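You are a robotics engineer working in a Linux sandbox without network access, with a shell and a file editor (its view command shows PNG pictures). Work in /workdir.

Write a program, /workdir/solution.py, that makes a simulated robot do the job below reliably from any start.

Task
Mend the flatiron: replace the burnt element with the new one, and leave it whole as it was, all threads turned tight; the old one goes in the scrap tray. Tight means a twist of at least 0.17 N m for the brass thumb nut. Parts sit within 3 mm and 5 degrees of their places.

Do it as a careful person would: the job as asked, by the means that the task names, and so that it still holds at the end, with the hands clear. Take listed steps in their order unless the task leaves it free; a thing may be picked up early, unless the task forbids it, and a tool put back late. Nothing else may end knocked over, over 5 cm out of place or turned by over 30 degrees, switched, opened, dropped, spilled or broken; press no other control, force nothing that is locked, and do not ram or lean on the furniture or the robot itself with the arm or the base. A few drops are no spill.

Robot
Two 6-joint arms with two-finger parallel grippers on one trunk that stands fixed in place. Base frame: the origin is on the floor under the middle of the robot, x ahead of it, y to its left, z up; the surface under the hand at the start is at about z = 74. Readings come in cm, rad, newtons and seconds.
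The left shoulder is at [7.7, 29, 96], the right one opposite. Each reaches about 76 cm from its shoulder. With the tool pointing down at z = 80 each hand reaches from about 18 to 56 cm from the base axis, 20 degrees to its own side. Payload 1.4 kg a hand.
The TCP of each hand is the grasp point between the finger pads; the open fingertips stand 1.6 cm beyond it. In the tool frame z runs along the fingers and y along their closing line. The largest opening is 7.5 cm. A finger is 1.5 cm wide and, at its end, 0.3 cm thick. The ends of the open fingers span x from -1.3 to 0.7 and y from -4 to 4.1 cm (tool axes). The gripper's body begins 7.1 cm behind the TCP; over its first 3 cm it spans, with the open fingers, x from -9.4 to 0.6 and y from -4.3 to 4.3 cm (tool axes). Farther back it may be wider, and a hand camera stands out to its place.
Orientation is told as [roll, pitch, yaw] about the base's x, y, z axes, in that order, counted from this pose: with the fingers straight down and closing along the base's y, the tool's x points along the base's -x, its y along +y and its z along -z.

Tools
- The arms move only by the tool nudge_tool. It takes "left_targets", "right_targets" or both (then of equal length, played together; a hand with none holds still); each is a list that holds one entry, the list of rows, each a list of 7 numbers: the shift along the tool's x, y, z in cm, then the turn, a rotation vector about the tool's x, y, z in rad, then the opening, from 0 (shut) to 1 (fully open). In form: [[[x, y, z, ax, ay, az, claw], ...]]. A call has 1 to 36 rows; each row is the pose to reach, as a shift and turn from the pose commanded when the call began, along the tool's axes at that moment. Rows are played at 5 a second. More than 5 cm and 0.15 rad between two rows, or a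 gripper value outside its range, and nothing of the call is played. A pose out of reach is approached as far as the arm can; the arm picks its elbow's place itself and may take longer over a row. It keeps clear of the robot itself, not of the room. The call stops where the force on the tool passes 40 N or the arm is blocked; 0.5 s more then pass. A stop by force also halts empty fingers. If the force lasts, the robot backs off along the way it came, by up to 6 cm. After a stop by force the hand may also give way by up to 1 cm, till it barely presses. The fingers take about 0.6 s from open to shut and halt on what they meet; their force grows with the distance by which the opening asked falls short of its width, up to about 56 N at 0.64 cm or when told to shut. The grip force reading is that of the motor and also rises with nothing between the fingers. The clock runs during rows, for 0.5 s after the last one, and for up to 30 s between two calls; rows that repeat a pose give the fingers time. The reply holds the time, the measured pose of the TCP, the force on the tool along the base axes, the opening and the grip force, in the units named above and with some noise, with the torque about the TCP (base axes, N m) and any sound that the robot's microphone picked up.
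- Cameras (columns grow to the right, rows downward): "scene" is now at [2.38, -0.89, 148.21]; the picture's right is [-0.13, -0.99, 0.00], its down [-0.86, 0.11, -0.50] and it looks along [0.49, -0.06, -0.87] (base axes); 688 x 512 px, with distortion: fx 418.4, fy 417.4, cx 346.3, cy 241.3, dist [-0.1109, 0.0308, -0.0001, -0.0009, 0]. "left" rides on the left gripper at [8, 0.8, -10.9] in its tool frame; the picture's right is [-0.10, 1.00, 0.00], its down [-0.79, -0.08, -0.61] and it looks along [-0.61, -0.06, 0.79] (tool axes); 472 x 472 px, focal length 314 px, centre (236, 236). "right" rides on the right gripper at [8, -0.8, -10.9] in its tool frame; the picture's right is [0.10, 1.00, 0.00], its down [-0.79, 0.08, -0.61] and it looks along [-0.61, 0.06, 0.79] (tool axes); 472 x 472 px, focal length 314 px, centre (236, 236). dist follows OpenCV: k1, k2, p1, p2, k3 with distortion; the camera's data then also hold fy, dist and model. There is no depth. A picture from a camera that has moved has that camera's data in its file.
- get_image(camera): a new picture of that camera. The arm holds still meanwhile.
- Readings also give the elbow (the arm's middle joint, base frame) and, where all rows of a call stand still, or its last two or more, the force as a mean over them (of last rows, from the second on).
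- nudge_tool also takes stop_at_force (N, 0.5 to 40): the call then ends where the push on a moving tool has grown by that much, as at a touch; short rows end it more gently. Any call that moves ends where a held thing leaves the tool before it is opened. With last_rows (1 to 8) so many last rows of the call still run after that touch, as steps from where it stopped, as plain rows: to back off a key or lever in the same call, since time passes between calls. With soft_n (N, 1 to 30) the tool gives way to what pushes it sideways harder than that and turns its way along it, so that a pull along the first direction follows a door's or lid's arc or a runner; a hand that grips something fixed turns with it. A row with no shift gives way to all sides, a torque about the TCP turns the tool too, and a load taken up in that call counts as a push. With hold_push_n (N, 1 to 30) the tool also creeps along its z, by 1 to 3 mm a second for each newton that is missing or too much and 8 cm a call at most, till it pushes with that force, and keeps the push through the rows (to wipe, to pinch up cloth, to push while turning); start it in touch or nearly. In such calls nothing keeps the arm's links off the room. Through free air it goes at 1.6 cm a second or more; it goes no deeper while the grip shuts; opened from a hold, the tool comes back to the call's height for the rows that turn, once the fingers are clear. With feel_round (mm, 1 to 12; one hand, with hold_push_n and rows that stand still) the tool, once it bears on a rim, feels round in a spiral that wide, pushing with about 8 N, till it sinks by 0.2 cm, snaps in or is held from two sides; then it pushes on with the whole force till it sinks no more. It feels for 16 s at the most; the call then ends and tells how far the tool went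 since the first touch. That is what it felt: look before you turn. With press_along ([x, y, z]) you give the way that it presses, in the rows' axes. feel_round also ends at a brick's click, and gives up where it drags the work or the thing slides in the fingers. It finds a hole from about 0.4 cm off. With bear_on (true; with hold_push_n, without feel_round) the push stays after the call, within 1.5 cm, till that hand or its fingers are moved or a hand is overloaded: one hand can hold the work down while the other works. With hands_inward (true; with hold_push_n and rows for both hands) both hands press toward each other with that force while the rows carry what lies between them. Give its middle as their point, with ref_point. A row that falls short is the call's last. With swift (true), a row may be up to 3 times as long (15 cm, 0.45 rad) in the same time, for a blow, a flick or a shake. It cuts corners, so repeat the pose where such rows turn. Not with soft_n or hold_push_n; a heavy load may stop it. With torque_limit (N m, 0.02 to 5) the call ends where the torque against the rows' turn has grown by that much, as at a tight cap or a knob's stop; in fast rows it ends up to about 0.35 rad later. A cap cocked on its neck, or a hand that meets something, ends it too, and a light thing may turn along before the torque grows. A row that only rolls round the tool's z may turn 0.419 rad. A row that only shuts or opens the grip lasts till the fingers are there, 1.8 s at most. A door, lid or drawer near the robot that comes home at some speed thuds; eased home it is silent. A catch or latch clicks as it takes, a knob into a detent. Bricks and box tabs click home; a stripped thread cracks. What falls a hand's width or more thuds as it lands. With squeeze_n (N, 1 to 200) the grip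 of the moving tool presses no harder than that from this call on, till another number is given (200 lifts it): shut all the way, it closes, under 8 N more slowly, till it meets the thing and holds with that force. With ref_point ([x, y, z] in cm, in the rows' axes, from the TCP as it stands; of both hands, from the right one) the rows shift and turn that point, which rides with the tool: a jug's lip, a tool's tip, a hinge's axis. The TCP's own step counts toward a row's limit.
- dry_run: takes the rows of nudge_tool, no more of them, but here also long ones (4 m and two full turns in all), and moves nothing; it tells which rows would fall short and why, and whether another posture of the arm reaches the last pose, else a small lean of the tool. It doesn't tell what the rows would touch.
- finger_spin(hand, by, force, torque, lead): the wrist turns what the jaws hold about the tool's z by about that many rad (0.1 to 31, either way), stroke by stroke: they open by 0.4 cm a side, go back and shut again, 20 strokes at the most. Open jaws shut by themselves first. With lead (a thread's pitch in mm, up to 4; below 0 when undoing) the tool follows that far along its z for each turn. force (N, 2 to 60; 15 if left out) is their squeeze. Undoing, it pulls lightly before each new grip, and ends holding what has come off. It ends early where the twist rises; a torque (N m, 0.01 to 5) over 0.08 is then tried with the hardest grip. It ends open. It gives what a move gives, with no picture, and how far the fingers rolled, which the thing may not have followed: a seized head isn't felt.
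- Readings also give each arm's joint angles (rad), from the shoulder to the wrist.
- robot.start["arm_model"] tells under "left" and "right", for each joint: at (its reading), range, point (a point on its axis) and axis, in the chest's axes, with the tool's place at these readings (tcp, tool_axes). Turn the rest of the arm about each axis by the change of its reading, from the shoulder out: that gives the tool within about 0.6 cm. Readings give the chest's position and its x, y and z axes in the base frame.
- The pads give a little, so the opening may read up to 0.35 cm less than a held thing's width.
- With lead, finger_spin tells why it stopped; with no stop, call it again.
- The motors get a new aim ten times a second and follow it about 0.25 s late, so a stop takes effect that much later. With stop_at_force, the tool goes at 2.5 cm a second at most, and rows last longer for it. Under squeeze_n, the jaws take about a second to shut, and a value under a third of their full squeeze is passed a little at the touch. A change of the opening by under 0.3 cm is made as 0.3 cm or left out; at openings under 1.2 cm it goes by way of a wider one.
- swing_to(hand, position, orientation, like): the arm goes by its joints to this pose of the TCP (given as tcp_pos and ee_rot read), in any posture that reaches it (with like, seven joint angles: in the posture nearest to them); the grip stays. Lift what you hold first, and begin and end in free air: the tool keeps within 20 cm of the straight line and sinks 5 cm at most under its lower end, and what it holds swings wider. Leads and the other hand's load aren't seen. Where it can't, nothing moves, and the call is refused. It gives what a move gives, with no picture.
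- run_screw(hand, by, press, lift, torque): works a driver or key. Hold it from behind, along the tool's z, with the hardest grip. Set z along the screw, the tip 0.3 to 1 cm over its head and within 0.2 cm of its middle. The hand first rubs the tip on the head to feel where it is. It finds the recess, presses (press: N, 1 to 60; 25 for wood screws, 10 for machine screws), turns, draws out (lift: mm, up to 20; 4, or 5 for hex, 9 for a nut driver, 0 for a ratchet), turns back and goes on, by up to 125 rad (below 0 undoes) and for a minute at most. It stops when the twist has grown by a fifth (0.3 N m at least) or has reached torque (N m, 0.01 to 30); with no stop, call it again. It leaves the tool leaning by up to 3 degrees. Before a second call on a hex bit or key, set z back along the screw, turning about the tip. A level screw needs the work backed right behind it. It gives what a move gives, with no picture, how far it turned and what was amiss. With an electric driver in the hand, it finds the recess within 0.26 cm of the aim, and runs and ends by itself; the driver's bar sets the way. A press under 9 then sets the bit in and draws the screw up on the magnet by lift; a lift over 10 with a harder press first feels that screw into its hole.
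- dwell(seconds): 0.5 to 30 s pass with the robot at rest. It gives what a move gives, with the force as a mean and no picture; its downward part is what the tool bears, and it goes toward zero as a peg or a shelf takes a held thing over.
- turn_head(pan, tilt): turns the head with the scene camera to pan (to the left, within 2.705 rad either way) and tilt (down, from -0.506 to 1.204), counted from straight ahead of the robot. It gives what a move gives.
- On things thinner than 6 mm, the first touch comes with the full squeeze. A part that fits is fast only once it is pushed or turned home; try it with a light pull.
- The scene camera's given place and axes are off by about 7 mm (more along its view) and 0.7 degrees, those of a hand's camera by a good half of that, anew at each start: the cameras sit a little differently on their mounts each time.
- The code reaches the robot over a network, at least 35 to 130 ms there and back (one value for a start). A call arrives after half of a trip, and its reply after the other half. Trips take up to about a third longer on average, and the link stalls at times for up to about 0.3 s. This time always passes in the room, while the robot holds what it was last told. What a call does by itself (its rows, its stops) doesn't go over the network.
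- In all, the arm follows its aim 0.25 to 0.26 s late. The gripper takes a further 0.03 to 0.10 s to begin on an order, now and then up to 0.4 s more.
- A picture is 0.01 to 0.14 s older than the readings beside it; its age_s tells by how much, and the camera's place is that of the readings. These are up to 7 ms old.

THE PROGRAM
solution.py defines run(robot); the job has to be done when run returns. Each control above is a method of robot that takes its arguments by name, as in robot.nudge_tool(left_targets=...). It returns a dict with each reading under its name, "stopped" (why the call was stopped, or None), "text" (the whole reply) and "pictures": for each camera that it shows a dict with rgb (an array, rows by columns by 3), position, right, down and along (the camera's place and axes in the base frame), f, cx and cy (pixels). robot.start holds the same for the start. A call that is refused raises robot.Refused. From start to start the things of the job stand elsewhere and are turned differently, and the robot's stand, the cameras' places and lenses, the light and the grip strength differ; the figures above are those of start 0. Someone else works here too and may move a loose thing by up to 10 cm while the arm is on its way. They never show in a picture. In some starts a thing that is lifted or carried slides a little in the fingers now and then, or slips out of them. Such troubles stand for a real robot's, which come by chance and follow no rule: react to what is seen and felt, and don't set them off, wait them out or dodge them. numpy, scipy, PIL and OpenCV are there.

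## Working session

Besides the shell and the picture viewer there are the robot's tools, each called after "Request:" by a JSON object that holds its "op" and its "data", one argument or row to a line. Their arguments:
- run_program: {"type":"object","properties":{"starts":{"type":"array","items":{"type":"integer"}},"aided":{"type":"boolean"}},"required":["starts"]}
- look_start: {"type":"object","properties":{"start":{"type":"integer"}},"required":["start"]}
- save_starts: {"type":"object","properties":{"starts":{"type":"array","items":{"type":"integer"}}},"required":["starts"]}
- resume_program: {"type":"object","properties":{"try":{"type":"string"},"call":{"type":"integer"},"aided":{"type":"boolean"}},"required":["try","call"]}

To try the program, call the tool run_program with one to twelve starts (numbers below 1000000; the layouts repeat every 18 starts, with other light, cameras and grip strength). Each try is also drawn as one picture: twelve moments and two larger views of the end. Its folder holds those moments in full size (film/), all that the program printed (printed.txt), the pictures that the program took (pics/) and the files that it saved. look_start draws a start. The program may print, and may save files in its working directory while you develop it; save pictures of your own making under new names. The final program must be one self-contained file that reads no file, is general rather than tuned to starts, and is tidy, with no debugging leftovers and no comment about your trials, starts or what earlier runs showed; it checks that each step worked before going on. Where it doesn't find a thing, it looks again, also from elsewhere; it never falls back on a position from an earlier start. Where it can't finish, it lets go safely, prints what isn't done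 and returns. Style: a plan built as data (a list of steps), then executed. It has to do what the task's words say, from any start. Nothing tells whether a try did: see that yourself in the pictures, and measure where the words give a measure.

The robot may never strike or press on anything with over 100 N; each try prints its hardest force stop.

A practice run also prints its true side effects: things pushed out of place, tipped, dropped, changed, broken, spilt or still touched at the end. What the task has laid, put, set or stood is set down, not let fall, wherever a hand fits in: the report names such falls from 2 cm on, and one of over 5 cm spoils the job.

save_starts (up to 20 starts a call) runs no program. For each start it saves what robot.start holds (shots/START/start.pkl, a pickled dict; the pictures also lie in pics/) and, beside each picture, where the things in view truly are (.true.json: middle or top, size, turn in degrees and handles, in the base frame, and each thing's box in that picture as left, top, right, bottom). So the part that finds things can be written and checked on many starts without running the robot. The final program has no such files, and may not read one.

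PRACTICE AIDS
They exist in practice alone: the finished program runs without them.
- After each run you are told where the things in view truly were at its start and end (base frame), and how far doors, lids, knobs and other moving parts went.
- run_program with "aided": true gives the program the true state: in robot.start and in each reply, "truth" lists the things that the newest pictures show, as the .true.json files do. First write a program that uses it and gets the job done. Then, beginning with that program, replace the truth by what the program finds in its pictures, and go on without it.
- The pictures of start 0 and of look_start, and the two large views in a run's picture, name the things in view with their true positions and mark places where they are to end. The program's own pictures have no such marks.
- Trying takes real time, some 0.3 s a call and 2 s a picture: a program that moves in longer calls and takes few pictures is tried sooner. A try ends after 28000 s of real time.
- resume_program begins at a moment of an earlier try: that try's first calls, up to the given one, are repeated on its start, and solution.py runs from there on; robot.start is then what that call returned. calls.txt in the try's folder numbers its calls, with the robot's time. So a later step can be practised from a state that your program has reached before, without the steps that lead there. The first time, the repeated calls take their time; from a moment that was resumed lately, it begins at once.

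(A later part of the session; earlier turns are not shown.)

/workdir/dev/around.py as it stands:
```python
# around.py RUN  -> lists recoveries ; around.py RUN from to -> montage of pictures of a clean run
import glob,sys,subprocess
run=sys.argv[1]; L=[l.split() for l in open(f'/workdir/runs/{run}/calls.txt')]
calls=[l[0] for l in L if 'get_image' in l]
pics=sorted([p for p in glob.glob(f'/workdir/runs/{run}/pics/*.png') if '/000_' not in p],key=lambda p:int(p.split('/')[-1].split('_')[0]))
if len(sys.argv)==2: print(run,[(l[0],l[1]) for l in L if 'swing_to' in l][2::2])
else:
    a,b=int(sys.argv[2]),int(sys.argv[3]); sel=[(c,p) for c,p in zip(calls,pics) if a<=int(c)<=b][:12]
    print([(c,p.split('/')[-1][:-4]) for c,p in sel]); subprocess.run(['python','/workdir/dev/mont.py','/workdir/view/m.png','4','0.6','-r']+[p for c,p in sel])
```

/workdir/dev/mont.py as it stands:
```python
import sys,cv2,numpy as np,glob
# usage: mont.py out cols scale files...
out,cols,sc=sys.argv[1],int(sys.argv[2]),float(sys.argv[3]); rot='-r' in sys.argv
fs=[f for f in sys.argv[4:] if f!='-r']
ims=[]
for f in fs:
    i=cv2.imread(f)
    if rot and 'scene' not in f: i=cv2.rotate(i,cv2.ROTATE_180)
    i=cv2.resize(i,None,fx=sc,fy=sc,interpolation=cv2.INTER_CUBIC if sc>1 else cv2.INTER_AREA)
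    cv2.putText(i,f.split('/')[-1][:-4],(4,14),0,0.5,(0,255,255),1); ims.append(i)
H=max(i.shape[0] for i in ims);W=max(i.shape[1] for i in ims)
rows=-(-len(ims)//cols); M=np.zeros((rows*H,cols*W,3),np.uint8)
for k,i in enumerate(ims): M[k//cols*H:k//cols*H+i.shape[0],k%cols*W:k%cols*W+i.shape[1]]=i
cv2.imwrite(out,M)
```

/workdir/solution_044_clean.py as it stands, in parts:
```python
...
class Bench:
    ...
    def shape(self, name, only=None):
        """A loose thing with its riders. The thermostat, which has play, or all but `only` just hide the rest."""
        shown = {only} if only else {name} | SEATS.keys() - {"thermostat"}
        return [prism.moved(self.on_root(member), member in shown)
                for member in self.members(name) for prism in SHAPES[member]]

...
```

Request:
{"op": "run_program", "data": {
  "starts": [170,171,172,173,174,175,176,177,178,179]
}}

```text
start 170: the program ran to its end; ended at 1286 s after 924 calls; force stops 0; side effects: none; picture: runs/044_start170/film.png
truly, at the start (base frame, cm): soleplate middle [45.9, 2.4, 80.9], turned -98.0 degrees; new element middle [47.0, -32.7, 76.6], turned -94.0 degrees; chrome cover middle [45.9, 2.4, 78.0], turned -98.0 degrees; red heat knob middle [46.1, 3.4, 80.9], turned -98.0 degrees; black iron handle middle [46.1, 3.6, 82.9], turned -98.0 degrees; brass thumb nut middle [46.7, 8.0, 86.3], turned -98.0 degrees; brass thumb nut middle [45.4, -1.3, 86.3], turned -98.0 degrees; scrap top [50.6, 26.5, 75.3], turned -94.0 degrees; iron repair board middle [39.3, -1.8, 74.8], turned -94.0 degrees; scrap tray middle [50.6, 26.5, 76.3], turned -94.0 degrees; iron leaflet middle [65.0, -3.7, 87.3], turned -94.0 degrees
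truly, at the end (base frame, cm): soleplate middle [45.9, 2.5, 80.9], turned -99.0 degrees; chrome cover middle [45.8, 2.5, 78.0], turned -99.0 degrees; red heat knob middle [46.0, 3.4, 80.9], turned -99.0 degrees; black iron handle middle [46.0, 3.7, 82.9], turned -99.0 degrees; brass thumb nut middle [46.8, 8.1, 86.3], turned -105.0 degrees; brass thumb nut middle [45.3, -1.2, 86.3], turned -94.0 degrees; burnt element middle [50.9, 26.5, 76.2], turned -94.0 degrees; scrap top [50.6, 26.5, 75.3], turned -94.0 degrees; scrap tray middle [50.6, 26.5, 76.3], turned -94.0 degrees
The iron is mended.

start 171: the program ran to its end; ended at 1208 s after 871 calls; force stops 0; side effects: none; picture: runs/044_start171/film.png
truly, at the start (base frame, cm): soleplate middle [40.5, -9.9, 80.9], turned -89.0 degrees; new element middle [46.7, -46.4, 76.6], turned -87.0 degrees; chrome cover middle [40.5, -9.9, 78.0], turned -89.0 degrees; red heat knob middle [40.5, -9.0, 80.9], turned -89.0 degrees; black iron handle middle [40.5, -8.7, 82.9], turned -89.0 degrees; brass thumb nut middle [40.4, -4.3, 86.3], turned -89.0 degrees; brass thumb nut middle [40.6, -13.7, 86.3], turned -89.0 degrees; scrap top [42.7, 12.8, 75.3], turned -87.0 degrees; iron repair board middle [35.2, -16.6, 74.8], turned -87.0 degrees; scrap tray middle [42.7, 12.8, 76.3], turned -87.0 degrees; iron leaflet middle [60.9, -15.4, 87.3], turned -87.0 degrees
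truly, at the end (base frame, cm): soleplate middle [40.5, -9.7, 80.9], turned -89.0 degrees; new element middle [40.4, -9.5, 76.6], turned -89.0 degrees; chrome cover middle [40.4, -9.7, 78.0], turned -89.0 degrees; red heat knob middle [40.5, -8.7, 80.9], turned -89.0 degrees; black iron handle middle [40.4, -8.5, 82.9], turned -89.0 degrees; brass thumb nut middle [40.4, -4.0, 86.3], turned -62.0 degrees; brass thumb nut middle [40.6, -13.4, 86.3], turned -33.0 degrees; burnt element middle [42.6, 13.0, 76.2], turned 93.0 degrees; scrap top [42.7, 12.8, 75.3], turned -87.0 degrees; iron repair board middle [35.2, -16.7, 74.8], turned -87.0 degrees; scrap tray middle [42.7, 12.8, 76.3], turned -87.0 degrees
The iron is mended.

start 172: the program ran to its end; ended at 1190 s after 869 calls; force stops 0; side effects: none; picture: runs/044_start172/film.png
truly, at the start (base frame, cm): soleplate middle [39.9, -13.1, 80.9], turned -82.0 degrees; new element middle [43.5, -48.7, 76.6], turned -90.0 degrees; chrome cover middle [39.9, -13.1, 78.0], turned -82.0 degrees; red heat knob middle [39.8, -12.2, 80.9], turned -82.0 degrees; black iron handle middle [39.7, -12.0, 82.9], turned -82.0 degrees; brass thumb nut middle [39.1, -7.6, 86.3], turned -82.0 degrees; brass thumb nut middle [40.4, -16.9, 86.3], turned -82.0 degrees; scrap top [42.4, 10.6, 75.3], turned -90.0 degrees; iron repair board middle [33.4, -18.4, 74.8], turned -90.0 degrees; scrap tray middle [42.4, 10.6, 76.3], turned -90.0 degrees; iron leaflet middle [59.1, -18.4, 87.3], turned -90.0 degrees
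truly, at the end (base frame, cm): soleplate middle [39.7, -13.2, 80.9], turned -81.0 degrees; chrome cover middle [39.8, -13.3, 78.0], turned -81.0 degrees; red heat knob middle [39.5, -12.3, 80.9], turned -82.0 degrees; black iron handle middle [39.6, -12.1, 82.9], turned -81.0 degrees; brass thumb nut middle [38.8, -7.7, 86.3], turned -28.0 degrees; brass thumb nut middle [40.3, -17.0, 86.3], turned 1.0 degrees; burnt element middle [42.6, 10.6, 76.2], turned 91.0 degrees; scrap top [42.4, 10.6, 75.3], turned -90.0 degrees; iron repair board middle [33.4, -18.4, 74.8], turned -90.0 degrees; iron leaflet middle [59.1, -18.4, 87.3], turned -90.0 degrees; scrap tray middle [42.4, 10.6, 76.3], turned -90.0 degrees
The iron is mended.

start 173: the program ran to its end; ended at 1230 s after 888 calls; force stops 0; side effects: none; picture: runs/044_start173/film.png
truly, at the start (base frame, cm): soleplate middle [35.6, -12.2, 80.9], turned -72.0 degrees; new element middle [48.0, -47.3, 76.6], turned -85.0 degrees; chrome cover middle [35.6, -12.2, 78.0], turned -72.0 degrees; red heat knob middle [35.3, -11.4, 80.9], turned -72.0 degrees; black iron handle middle [35.2, -11.1, 82.9], turned -72.0 degrees; brass thumb nut middle [33.9, -6.9, 86.3], turned -72.0 degrees; brass thumb nut middle [36.7, -15.8, 86.3], turned -72.0 degrees; scrap top [41.6, 11.7, 75.3], turned -85.0 degrees; iron repair board middle [35.2, -18.0, 74.8], turned -85.0 degrees; scrap tray middle [41.6, 11.7, 76.3], turned -85.0 degrees; iron leaflet middle [60.9, -15.7, 87.3], turned -85.0 degrees
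truly, at the end (base frame, cm): soleplate middle [35.5, -12.1, 80.9], turned -72.0 degrees; chrome cover middle [35.4, -12.0, 78.0], turned -72.0 degrees; red heat knob middle [35.2, -11.0, 80.9], turned -72.0 degrees; black iron handle middle [35.1, -10.9, 82.9], turned -72.0 degrees; brass thumb nut middle [33.7, -6.7, 86.3], turned -75.0 degrees; brass thumb nut middle [36.7, -15.6, 86.3], turned -58.0 degrees; burnt element middle [41.6, 11.6, 76.2], turned -84.0 degrees; scrap top [41.6, 11.7, 75.3], turned -85.0 degrees; iron repair board middle [35.2, -18.0, 74.8], turned -85.0 degrees; scrap tray middle [41.6, 11.7, 76.3], turned -85.0 degrees
The iron is mended.

start 174: the program ran to its end; ended at 1217 s after 863 calls; force stops 0; side effects: none; picture: runs/044_start174/film.png
truly, at the start (base frame, cm): soleplate middle [37.7, -0.9, 80.9], turned -77.0 degrees; new element middle [50.6, -36.4, 76.6], turned -88.0 degrees; chrome cover middle [37.7, -0.9, 78.0], turned -77.0 degrees; red heat knob middle [37.5, 0.0, 80.9], turned -77.0 degrees; black iron handle middle [37.4, 0.3, 82.9], turned -77.0 degrees; brass thumb nut middle [36.4, 4.6, 86.3], turned -77.0 degrees; brass thumb nut middle [38.5, -4.5, 86.3], turned -77.0 degrees; scrap top [47.3, 22.8, 75.3], turned -88.0 degrees; iron repair board middle [39.5, -6.5, 74.8], turned -88.0 degrees; scrap tray middle [47.3, 22.8, 76.3], turned -88.0 degrees; iron leaflet middle [65.2, -5.5, 87.3], turned -88.0 degrees
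truly, at the end (base frame, cm): soleplate middle [37.5, -0.5, 80.9], turned -77.0 degrees; chrome cover middle [37.6, -0.5, 78.0], turned -77.0 degrees; red heat knob middle [37.4, 0.3, 80.9], turned -77.0 degrees; black iron handle middle [37.3, 0.6, 82.9], turned -77.0 degrees; brass thumb nut middle [36.3, 4.9, 86.3], turned -64.0 degrees; brass thumb nut middle [38.4, -4.2, 86.3], turned -36.0 degrees; burnt element middle [47.6, 22.8, 76.2], turned -88.0 degrees; scrap top [47.3, 22.8, 75.3], turned -88.0 degrees; scrap tray middle [47.3, 22.8, 76.3], turned -88.0 degrees; iron repair board middle [39.4, -6.5, 74.8], turned -88.0 degrees
The iron is mended.

start 175: the program ran to its end; ended at 1158 s after 907 calls; force stops 0; side effects: none; picture: runs/044_start175/film.png
truly, at the start (base frame, cm): soleplate middle [38.3, -8.5, 80.9], turned -104.0 degrees; new element middle [46.8, -44.3, 76.6], turned -91.0 degrees; chrome cover middle [38.3, -8.5, 78.0], turned -104.0 degrees; red heat knob middle [38.5, -7.6, 80.9], turned -104.0 degrees; black iron handle middle [38.6, -7.4, 82.9], turned -104.0 degrees; brass thumb nut middle [39.7, -3.1, 86.3], turned -104.0 degrees; brass thumb nut middle [37.4, -12.2, 86.3], turned -104.0 degrees; scrap top [47.2, 15.0, 75.3], turned -91.0 degrees; iron repair board middle [37.5, -13.8, 74.8], turned -91.0 degrees; scrap tray middle [47.2, 15.0, 76.3], turned -91.0 degrees; iron leaflet middle [63.2, -14.4, 87.3], turned -91.0 degrees
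truly, at the end (base frame, cm): soleplate middle [38.2, -8.2, 80.9], turned -104.0 degrees; chrome cover middle [38.2, -8.1, 78.0], turned -104.0 degrees; red heat knob middle [38.4, -7.1, 80.9], turned -104.0 degrees; black iron handle middle [38.4, -7.0, 82.9], turned -104.0 degrees; brass thumb nut middle [39.5, -2.7, 86.3], turned -119.0 degrees; brass thumb nut middle [37.2, -11.8, 86.3], turned -109.0 degrees; burnt element middle [47.3, 15.1, 76.2], turned -92.0 degrees; scrap top [47.3, 15.0, 75.3], turned -91.0 degrees; iron repair board middle [37.5, -13.8, 74.8], turned -91.0 degrees; scrap tray middle [47.3, 15.0, 76.3], turned -91.0 degrees
The iron is mended.

start 176: the program ran to its end; ended at 1404 s after 960 calls; force stops 0; side effects: none; picture: runs/044_start176/film.png
truly, at the start (base frame, cm): soleplate middle [42.7, -3.7, 80.9], turned -140.0 degrees; new element middle [26.8, -38.0, 76.6], turned -138.0 degrees; chrome cover middle [42.7, -3.7, 78.0], turned -140.0 degrees; red heat knob middle [43.4, -3.1, 80.9], turned -140.0 degrees; black iron handle middle [43.6, -2.9, 82.9], turned -140.0 degrees; brass thumb nut middle [47.0, 0.0, 86.3], turned -140.0 degrees; brass thumb nut middle [39.8, -6.1, 86.3], turned -140.0 degrees; scrap top [70.3, 2.2, 75.3], turned -138.0 degrees; iron repair board middle [42.7, -10.4, 74.8], turned -138.0 degrees; iron leaflet middle [59.8, -29.5, 87.3], turned -138.0 degrees
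truly, at the end (base frame, cm): soleplate middle [42.7, -3.8, 80.9], turned -140.0 degrees; chrome cover middle [42.7, -3.7, 78.0], turned -140.0 degrees; red heat knob middle [43.5, -3.0, 80.9], turned -140.0 degrees; black iron handle middle [43.6, -3.1, 82.9], turned -140.0 degrees; brass thumb nut middle [47.0, -0.2, 86.3], turned -165.0 degrees; brass thumb nut middle [39.8, -6.2, 86.3], turned -127.0 degrees; burnt element middle [70.6, 2.5, 76.2], turned 42.0 degrees; scrap top [70.3, 2.2, 75.3], turned -138.0 degrees; iron leaflet middle [59.8, -29.5, 87.3], turned -138.0 degrees; iron repair board middle [42.7, -10.4, 74.8], turned -138.0 degrees
Couldn't tighten the front nut: the front nut has been moved.
Couldn't scrap the burnt element: the burnt element isn't as it was put.
The iron is mended.

start 177: the program ran to its end; ended at 1247 s after 930 calls; force stops 0; side effects: none; picture: runs/044_start177/film.png
truly, at the start (base frame, cm): soleplate middle [46.3, -3.3, 80.9], turned -101.0 degrees; new element middle [50.0, -39.1, 76.6], turned -95.0 degrees; chrome cover middle [46.3, -3.3, 78.0], turned -101.0 degrees; red heat knob middle [46.5, -2.4, 80.9], turned -101.0 degrees; black iron handle middle [46.6, -2.1, 82.9], turned -101.0 degrees; brass thumb nut middle [47.5, 2.2, 86.3], turned -101.0 degrees; brass thumb nut middle [45.6, -7.0, 86.3], turned -101.0 degrees; scrap top [54.1, 20.1, 75.3], turned -95.0 degrees; iron repair board middle [42.6, -8.0, 74.8], turned -95.0 degrees; scrap tray middle [54.1, 20.1, 76.3], turned -95.0 degrees; iron leaflet middle [68.3, -10.2, 87.3], turned -95.0 degrees
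truly, at the end (base frame, cm): soleplate middle [46.4, -3.2, 80.9], turned -101.0 degrees; chrome cover middle [46.5, -3.2, 78.0], turned -101.0 degrees; red heat knob middle [46.7, -2.2, 80.9], turned -102.0 degrees; black iron handle middle [46.7, -2.0, 82.9], turned -101.0 degrees; brass thumb nut middle [47.5, 2.3, 86.3], turned -80.0 degrees; brass thumb nut middle [45.7, -6.9, 86.3], turned -50.0 degrees; burnt element middle [54.5, 20.2, 76.2], turned 85.0 degrees; scrap top [54.1, 20.1, 75.3], turned -95.0 degrees; scrap tray middle [54.1, 20.1, 76.3], turned -95.0 degrees; iron repair board middle [42.6, -8.0, 74.8], turned -95.0 degrees
The iron is mended.

start 178: the program ran to its end; ended at 1238 s after 916 calls; force stops 0; side effects: none; picture: runs/044_start178/film.png
truly, at the start (base frame, cm): soleplate middle [35.4, -7.0, 80.9], turned -89.0 degrees; new element middle [51.1, -48.0, 76.6], turned -89.0 degrees; chrome cover middle [35.4, -7.0, 78.0], turned -89.0 degrees; red heat knob middle [35.4, -6.1, 80.9], turned -89.0 degrees; black iron handle middle [35.4, -5.8, 82.9], turned -89.0 degrees; brass thumb nut middle [35.3, -1.4, 86.3], turned -89.0 degrees; brass thumb nut middle [35.5, -10.8, 86.3], turned -89.0 degrees; scrap top [48.7, 11.3, 75.3], turned -89.0 degrees; iron repair board middle [40.4, -17.9, 74.8], turned -89.0 degrees; scrap tray middle [48.7, 11.3, 76.3], turned -89.0 degrees; iron leaflet middle [66.1, -17.3, 87.3], turned -89.0 degrees
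truly, at the end (base frame, cm): soleplate middle [35.2, -6.8, 80.9], turned -88.0 degrees; chrome cover middle [35.2, -6.9, 78.0], turned -88.0 degrees; red heat knob middle [35.1, -5.9, 80.9], turned -88.0 degrees; black iron handle middle [35.2, -5.7, 82.9], turned -88.0 degrees; brass thumb nut middle [35.1, -1.2, 86.3], turned -76.0 degrees; brass thumb nut middle [35.3, -10.6, 86.3], turned -59.0 degrees; burnt element middle [49.0, 11.1, 76.2], turned -89.0 degrees; scrap top [48.7, 11.3, 75.3], turned -89.0 degrees; iron repair board middle [40.4, -17.9, 74.8], turned -89.0 degrees; scrap tray middle [48.7, 11.3, 76.3], turned -89.0 degrees
The iron is mended.

start 179: the program ran to its end; ended at 1433 s after 1096 calls; force stops 0; side effects: none; picture: runs/044_start179/film.png
truly, at the start (base frame, cm): soleplate middle [48.0, -12.1, 80.9], turned -81.0 degrees; new element middle [61.1, -47.6, 76.6], turned -91.0 degrees; chrome cover middle [48.0, -12.1, 78.0], turned -81.0 degrees; red heat knob middle [47.9, -11.2, 80.9], turned -81.0 degrees; black iron handle middle [47.8, -11.0, 82.9], turned -81.0 degrees; brass thumb nut middle [47.2, -6.6, 86.3], turned -81.0 degrees; brass thumb nut middle [48.6, -15.9, 86.3], turned -81.0 degrees; scrap top [61.4, 11.7, 75.3], turned -91.0 degrees; iron repair board middle [51.8, -17.1, 74.8], turned -91.0 degrees; scrap tray middle [61.4, 11.7, 76.3], turned -91.0 degrees
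truly, at the end (base frame, cm): soleplate middle [48.0, -12.1, 80.9], turned -81.0 degrees; chrome cover middle [48.1, -12.0, 78.0], turned -81.0 degrees; red heat knob middle [47.9, -11.1, 80.9], turned -82.0 degrees; black iron handle middle [47.8, -10.9, 82.9], turned -81.0 degrees; brass thumb nut middle [47.1, -6.5, 86.3], turned -86.0 degrees; brass thumb nut middle [48.6, -15.8, 86.3], turned -58.0 degrees; burnt element middle [61.9, 11.6, 76.2], turned -91.0 degrees; scrap top [61.5, 11.7, 75.3], turned -91.0 degrees; iron repair board middle [51.8, -17.1, 74.8], turned -91.0 degrees
Couldn't put on the cover: the right arm was stopped: stopped in row 2 (right hand): the held thing left the tool; the commanded pose is now the measured one.
The iron is mended.
```

```bash
cd /workdir && mkdir -p keep/044_176 && cp -r runs/044_start176/pics keep/044_176/ && python - <<'E'
import cv2,glob,numpy as np
ims=[]
for s in range(170,180):
    im=cv2.imread(sorted(glob.glob(f'runs/044_start{s}/film/*.png'))[-1]); h,w=im.shape[:2]
    im=cv2.resize(im[int(.12*h):int(.78*h),int(.12*w):int(.92*w)],(500,310)); cv2.putText(im,str(s),(4,18),0,.6,(0,255,255),2); ims.append(im)
ims+=[ims[0]*0]*2
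cv2.imwrite('view/m2.png',np.vstack([np.hstack(ims[i:i+3]) for i in range(0,12,3)]))
E
for s in 176 179; do python dev/around.py 044_start$s; done; cat runs/044_start179/printed.txt
```

```text
044_start176 [('616', '906.6'), ('921', '1339.6')]
044_start179 [('578', '800.6')]
Couldn't put on the cover: the right arm was stopped: stopped in row 2 (right hand): the held thing left the tool; the commanded pose is now the measured one.
The iron is mended.
```

View /workdir/view/m2.png

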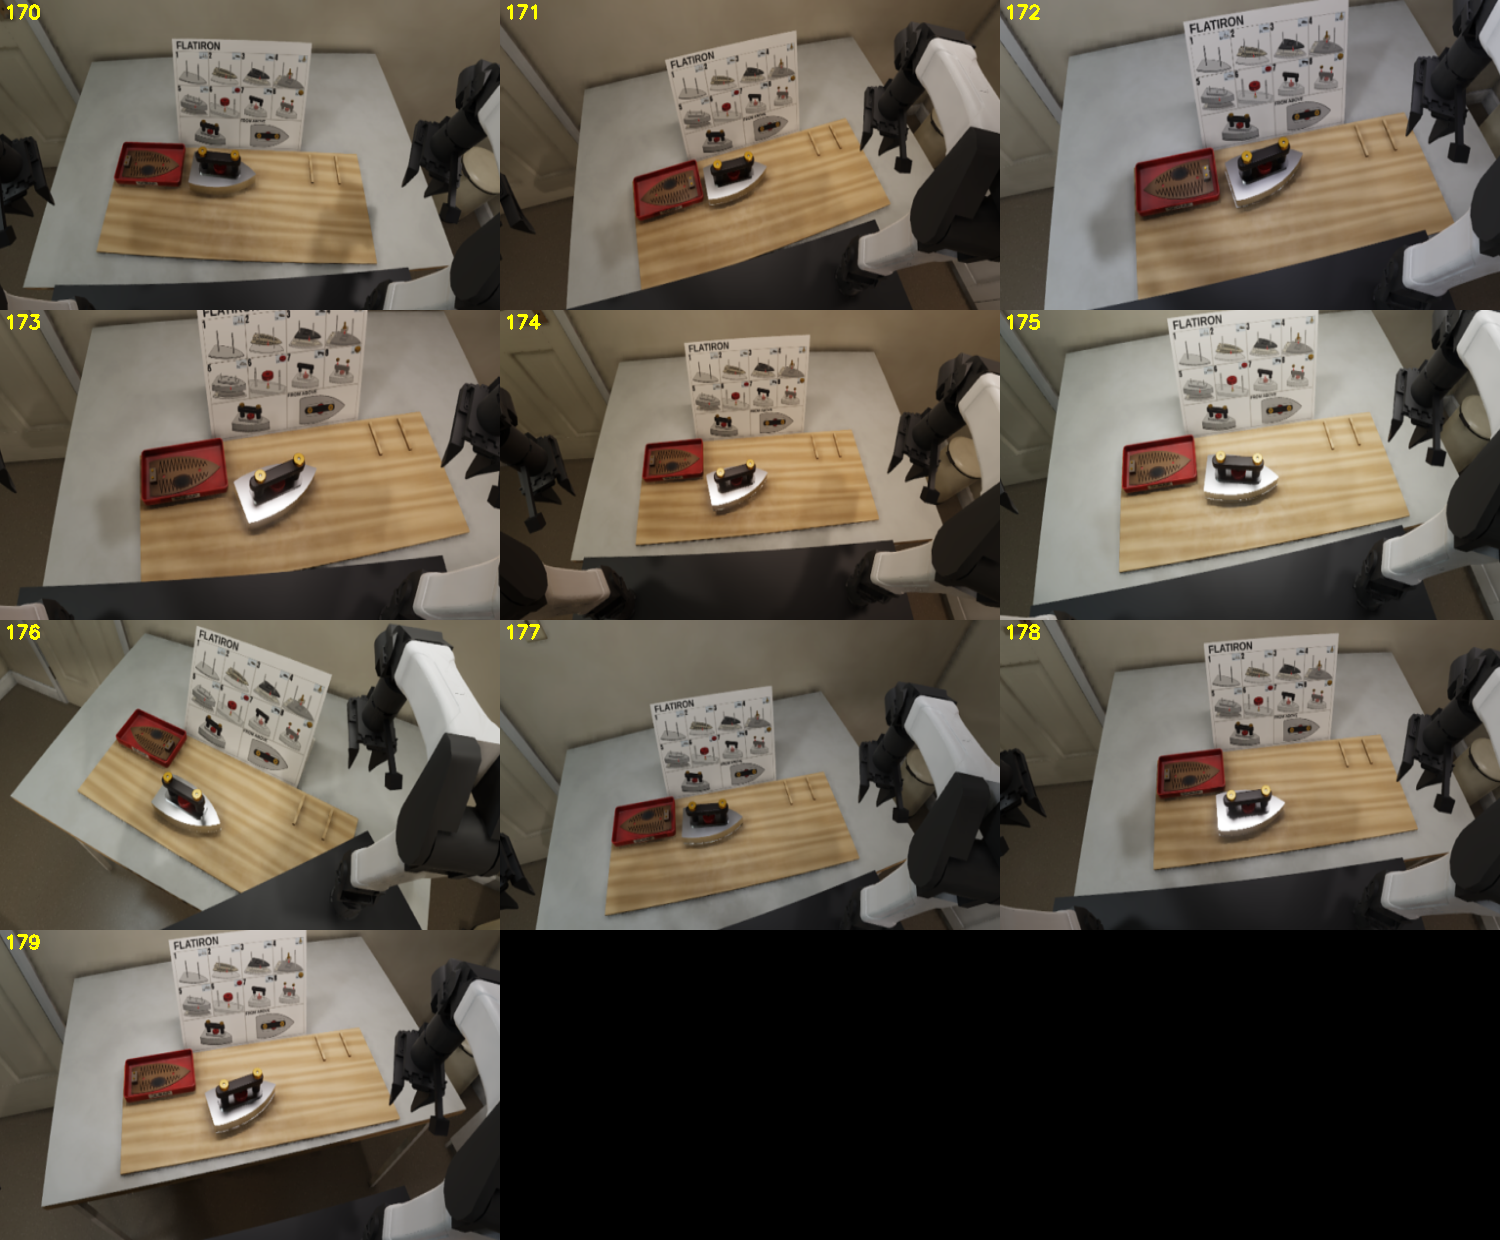

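```bash
cd /workdir && python dev/around.py 044_start176 575 625 && cp view/m.png view/m1.png && python dev/around.py 044_start176 880 935
```

```text
[('575', '621_right'), ('579', '625_right'), ('583', '629_right'), ('602', '649_right'), ('605', '652_right'), ('608', '655_right'), ('611', '658_right'), ('614', '662_right'), ('620', '668_left')]
[('883', '937_left'), ('885', '939_left'), ('894', '949_left'), ('898', '953_right'), ('907', '962_right'), ('910', '965_right'), ('919', '974_right'), ('925', '980_left'), ('928', '983_left'), ('932', '988_right')]
```

View /workdir/view/m1.png

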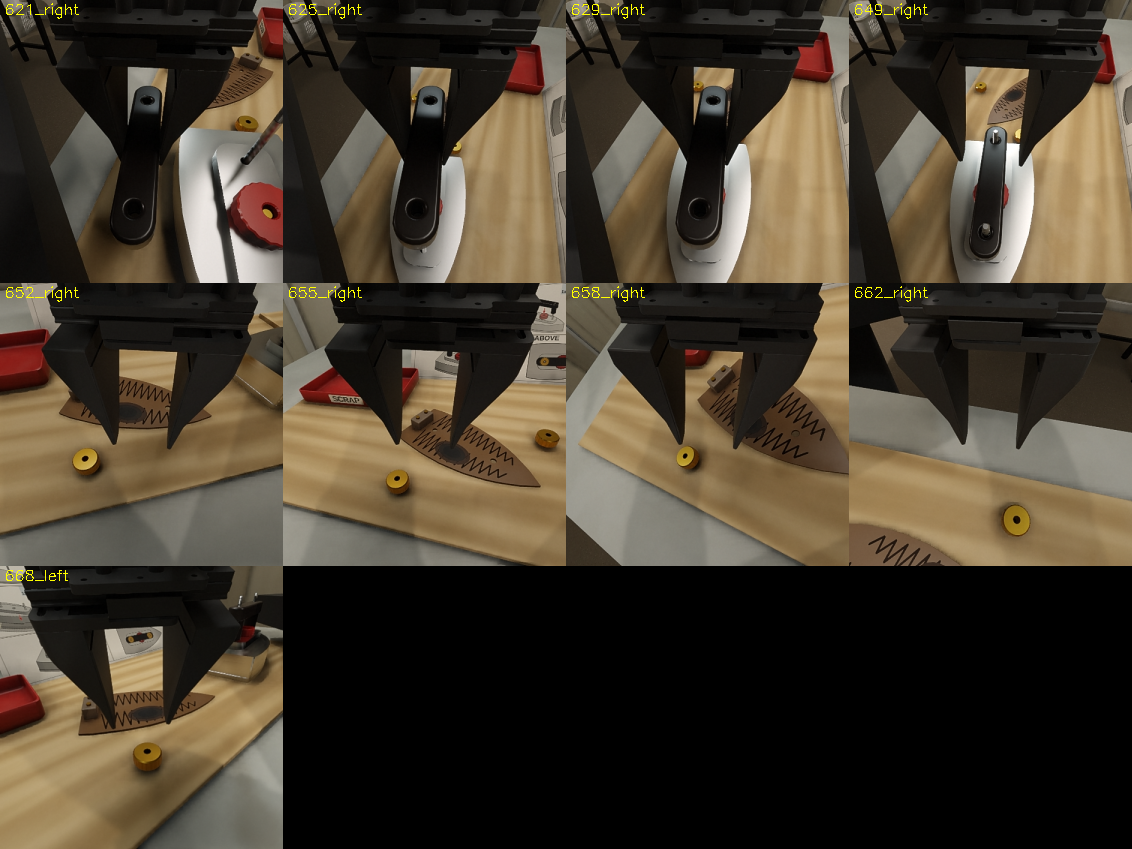

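View /workdir/view/m.png

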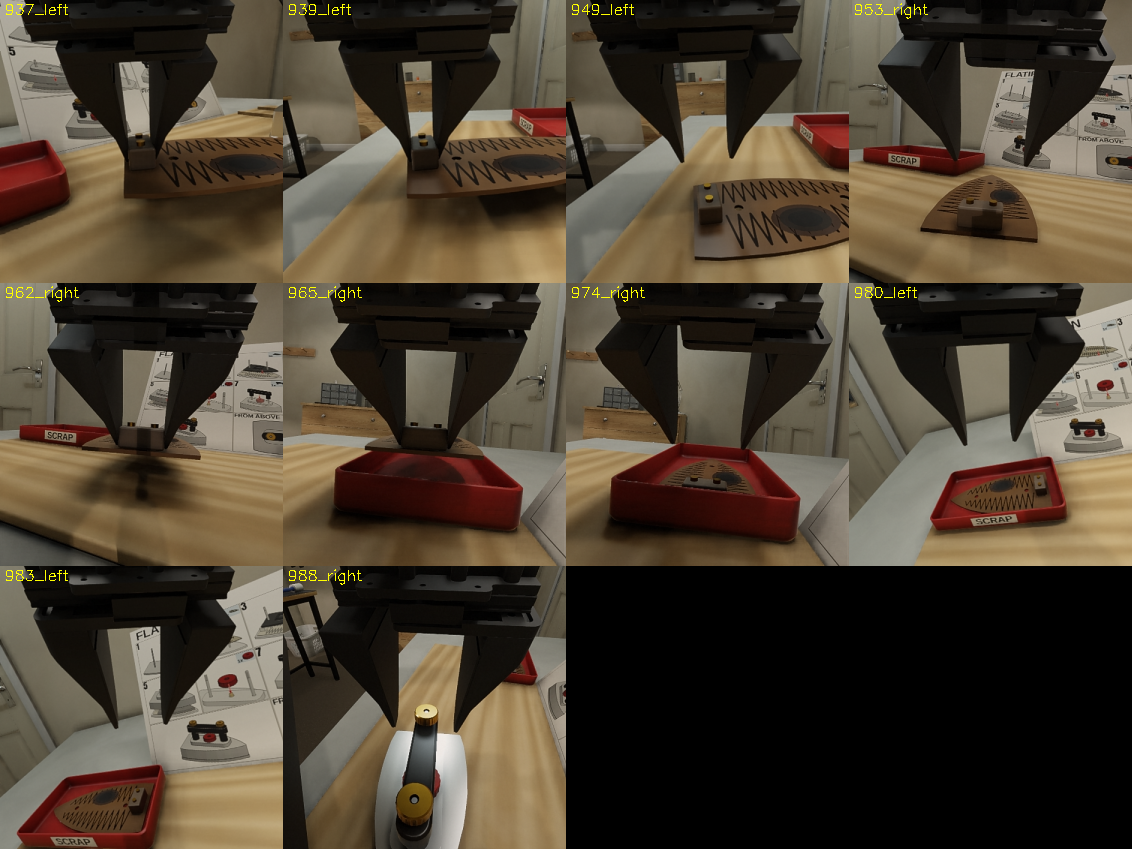

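```bash
cd /workdir && cmp solution.py solution_044_clean.py && echo same && python3 -m py_compile solution.py && echo compiles && wc -l solution.py && grep -n -i -E "truth|open\(|pickle|imwrite|np\.save|start [0-9]|trial" solution.py | head -20
```

```text
same
compiles
1975 solution.py
1139:    lean, trials = inverse(level(guess, guess[2, 3])) @ guess, []
1145:        trials.append((0 if radius > 5 and look_alike(bench, name, T) else merit, T))
1146:    merit, T = max(trials, key=lambda trial: trial[0])
1164:    shape, trials = bench.shape(name), []
1177:            trials.append((share - 0.2 * look_alike(bench, name, T), T))
1178:        share, T = max(trials, key=lambda trial: trial[0])
1226:    trials = []
1231:        trials.append((0 if edge_on else share - 0.1 * bool(trials), T))
1232:        if trials[-1][0] > 0.78:
1234:    share, T = max(trials, key=lambda trial: trial[0])
1569:    trials = [fit(tip, seat, [picture], [0.3, 0.3, 1e-3, 1e-4, 1e-4, 1e-4], (2, 2, 1.5, 1.5), seat @ flat(x, y))
1571:    shifts = [point(inverse(seat) @ T) for T, share, in_view in trials if share * in_view > 0.7]
```

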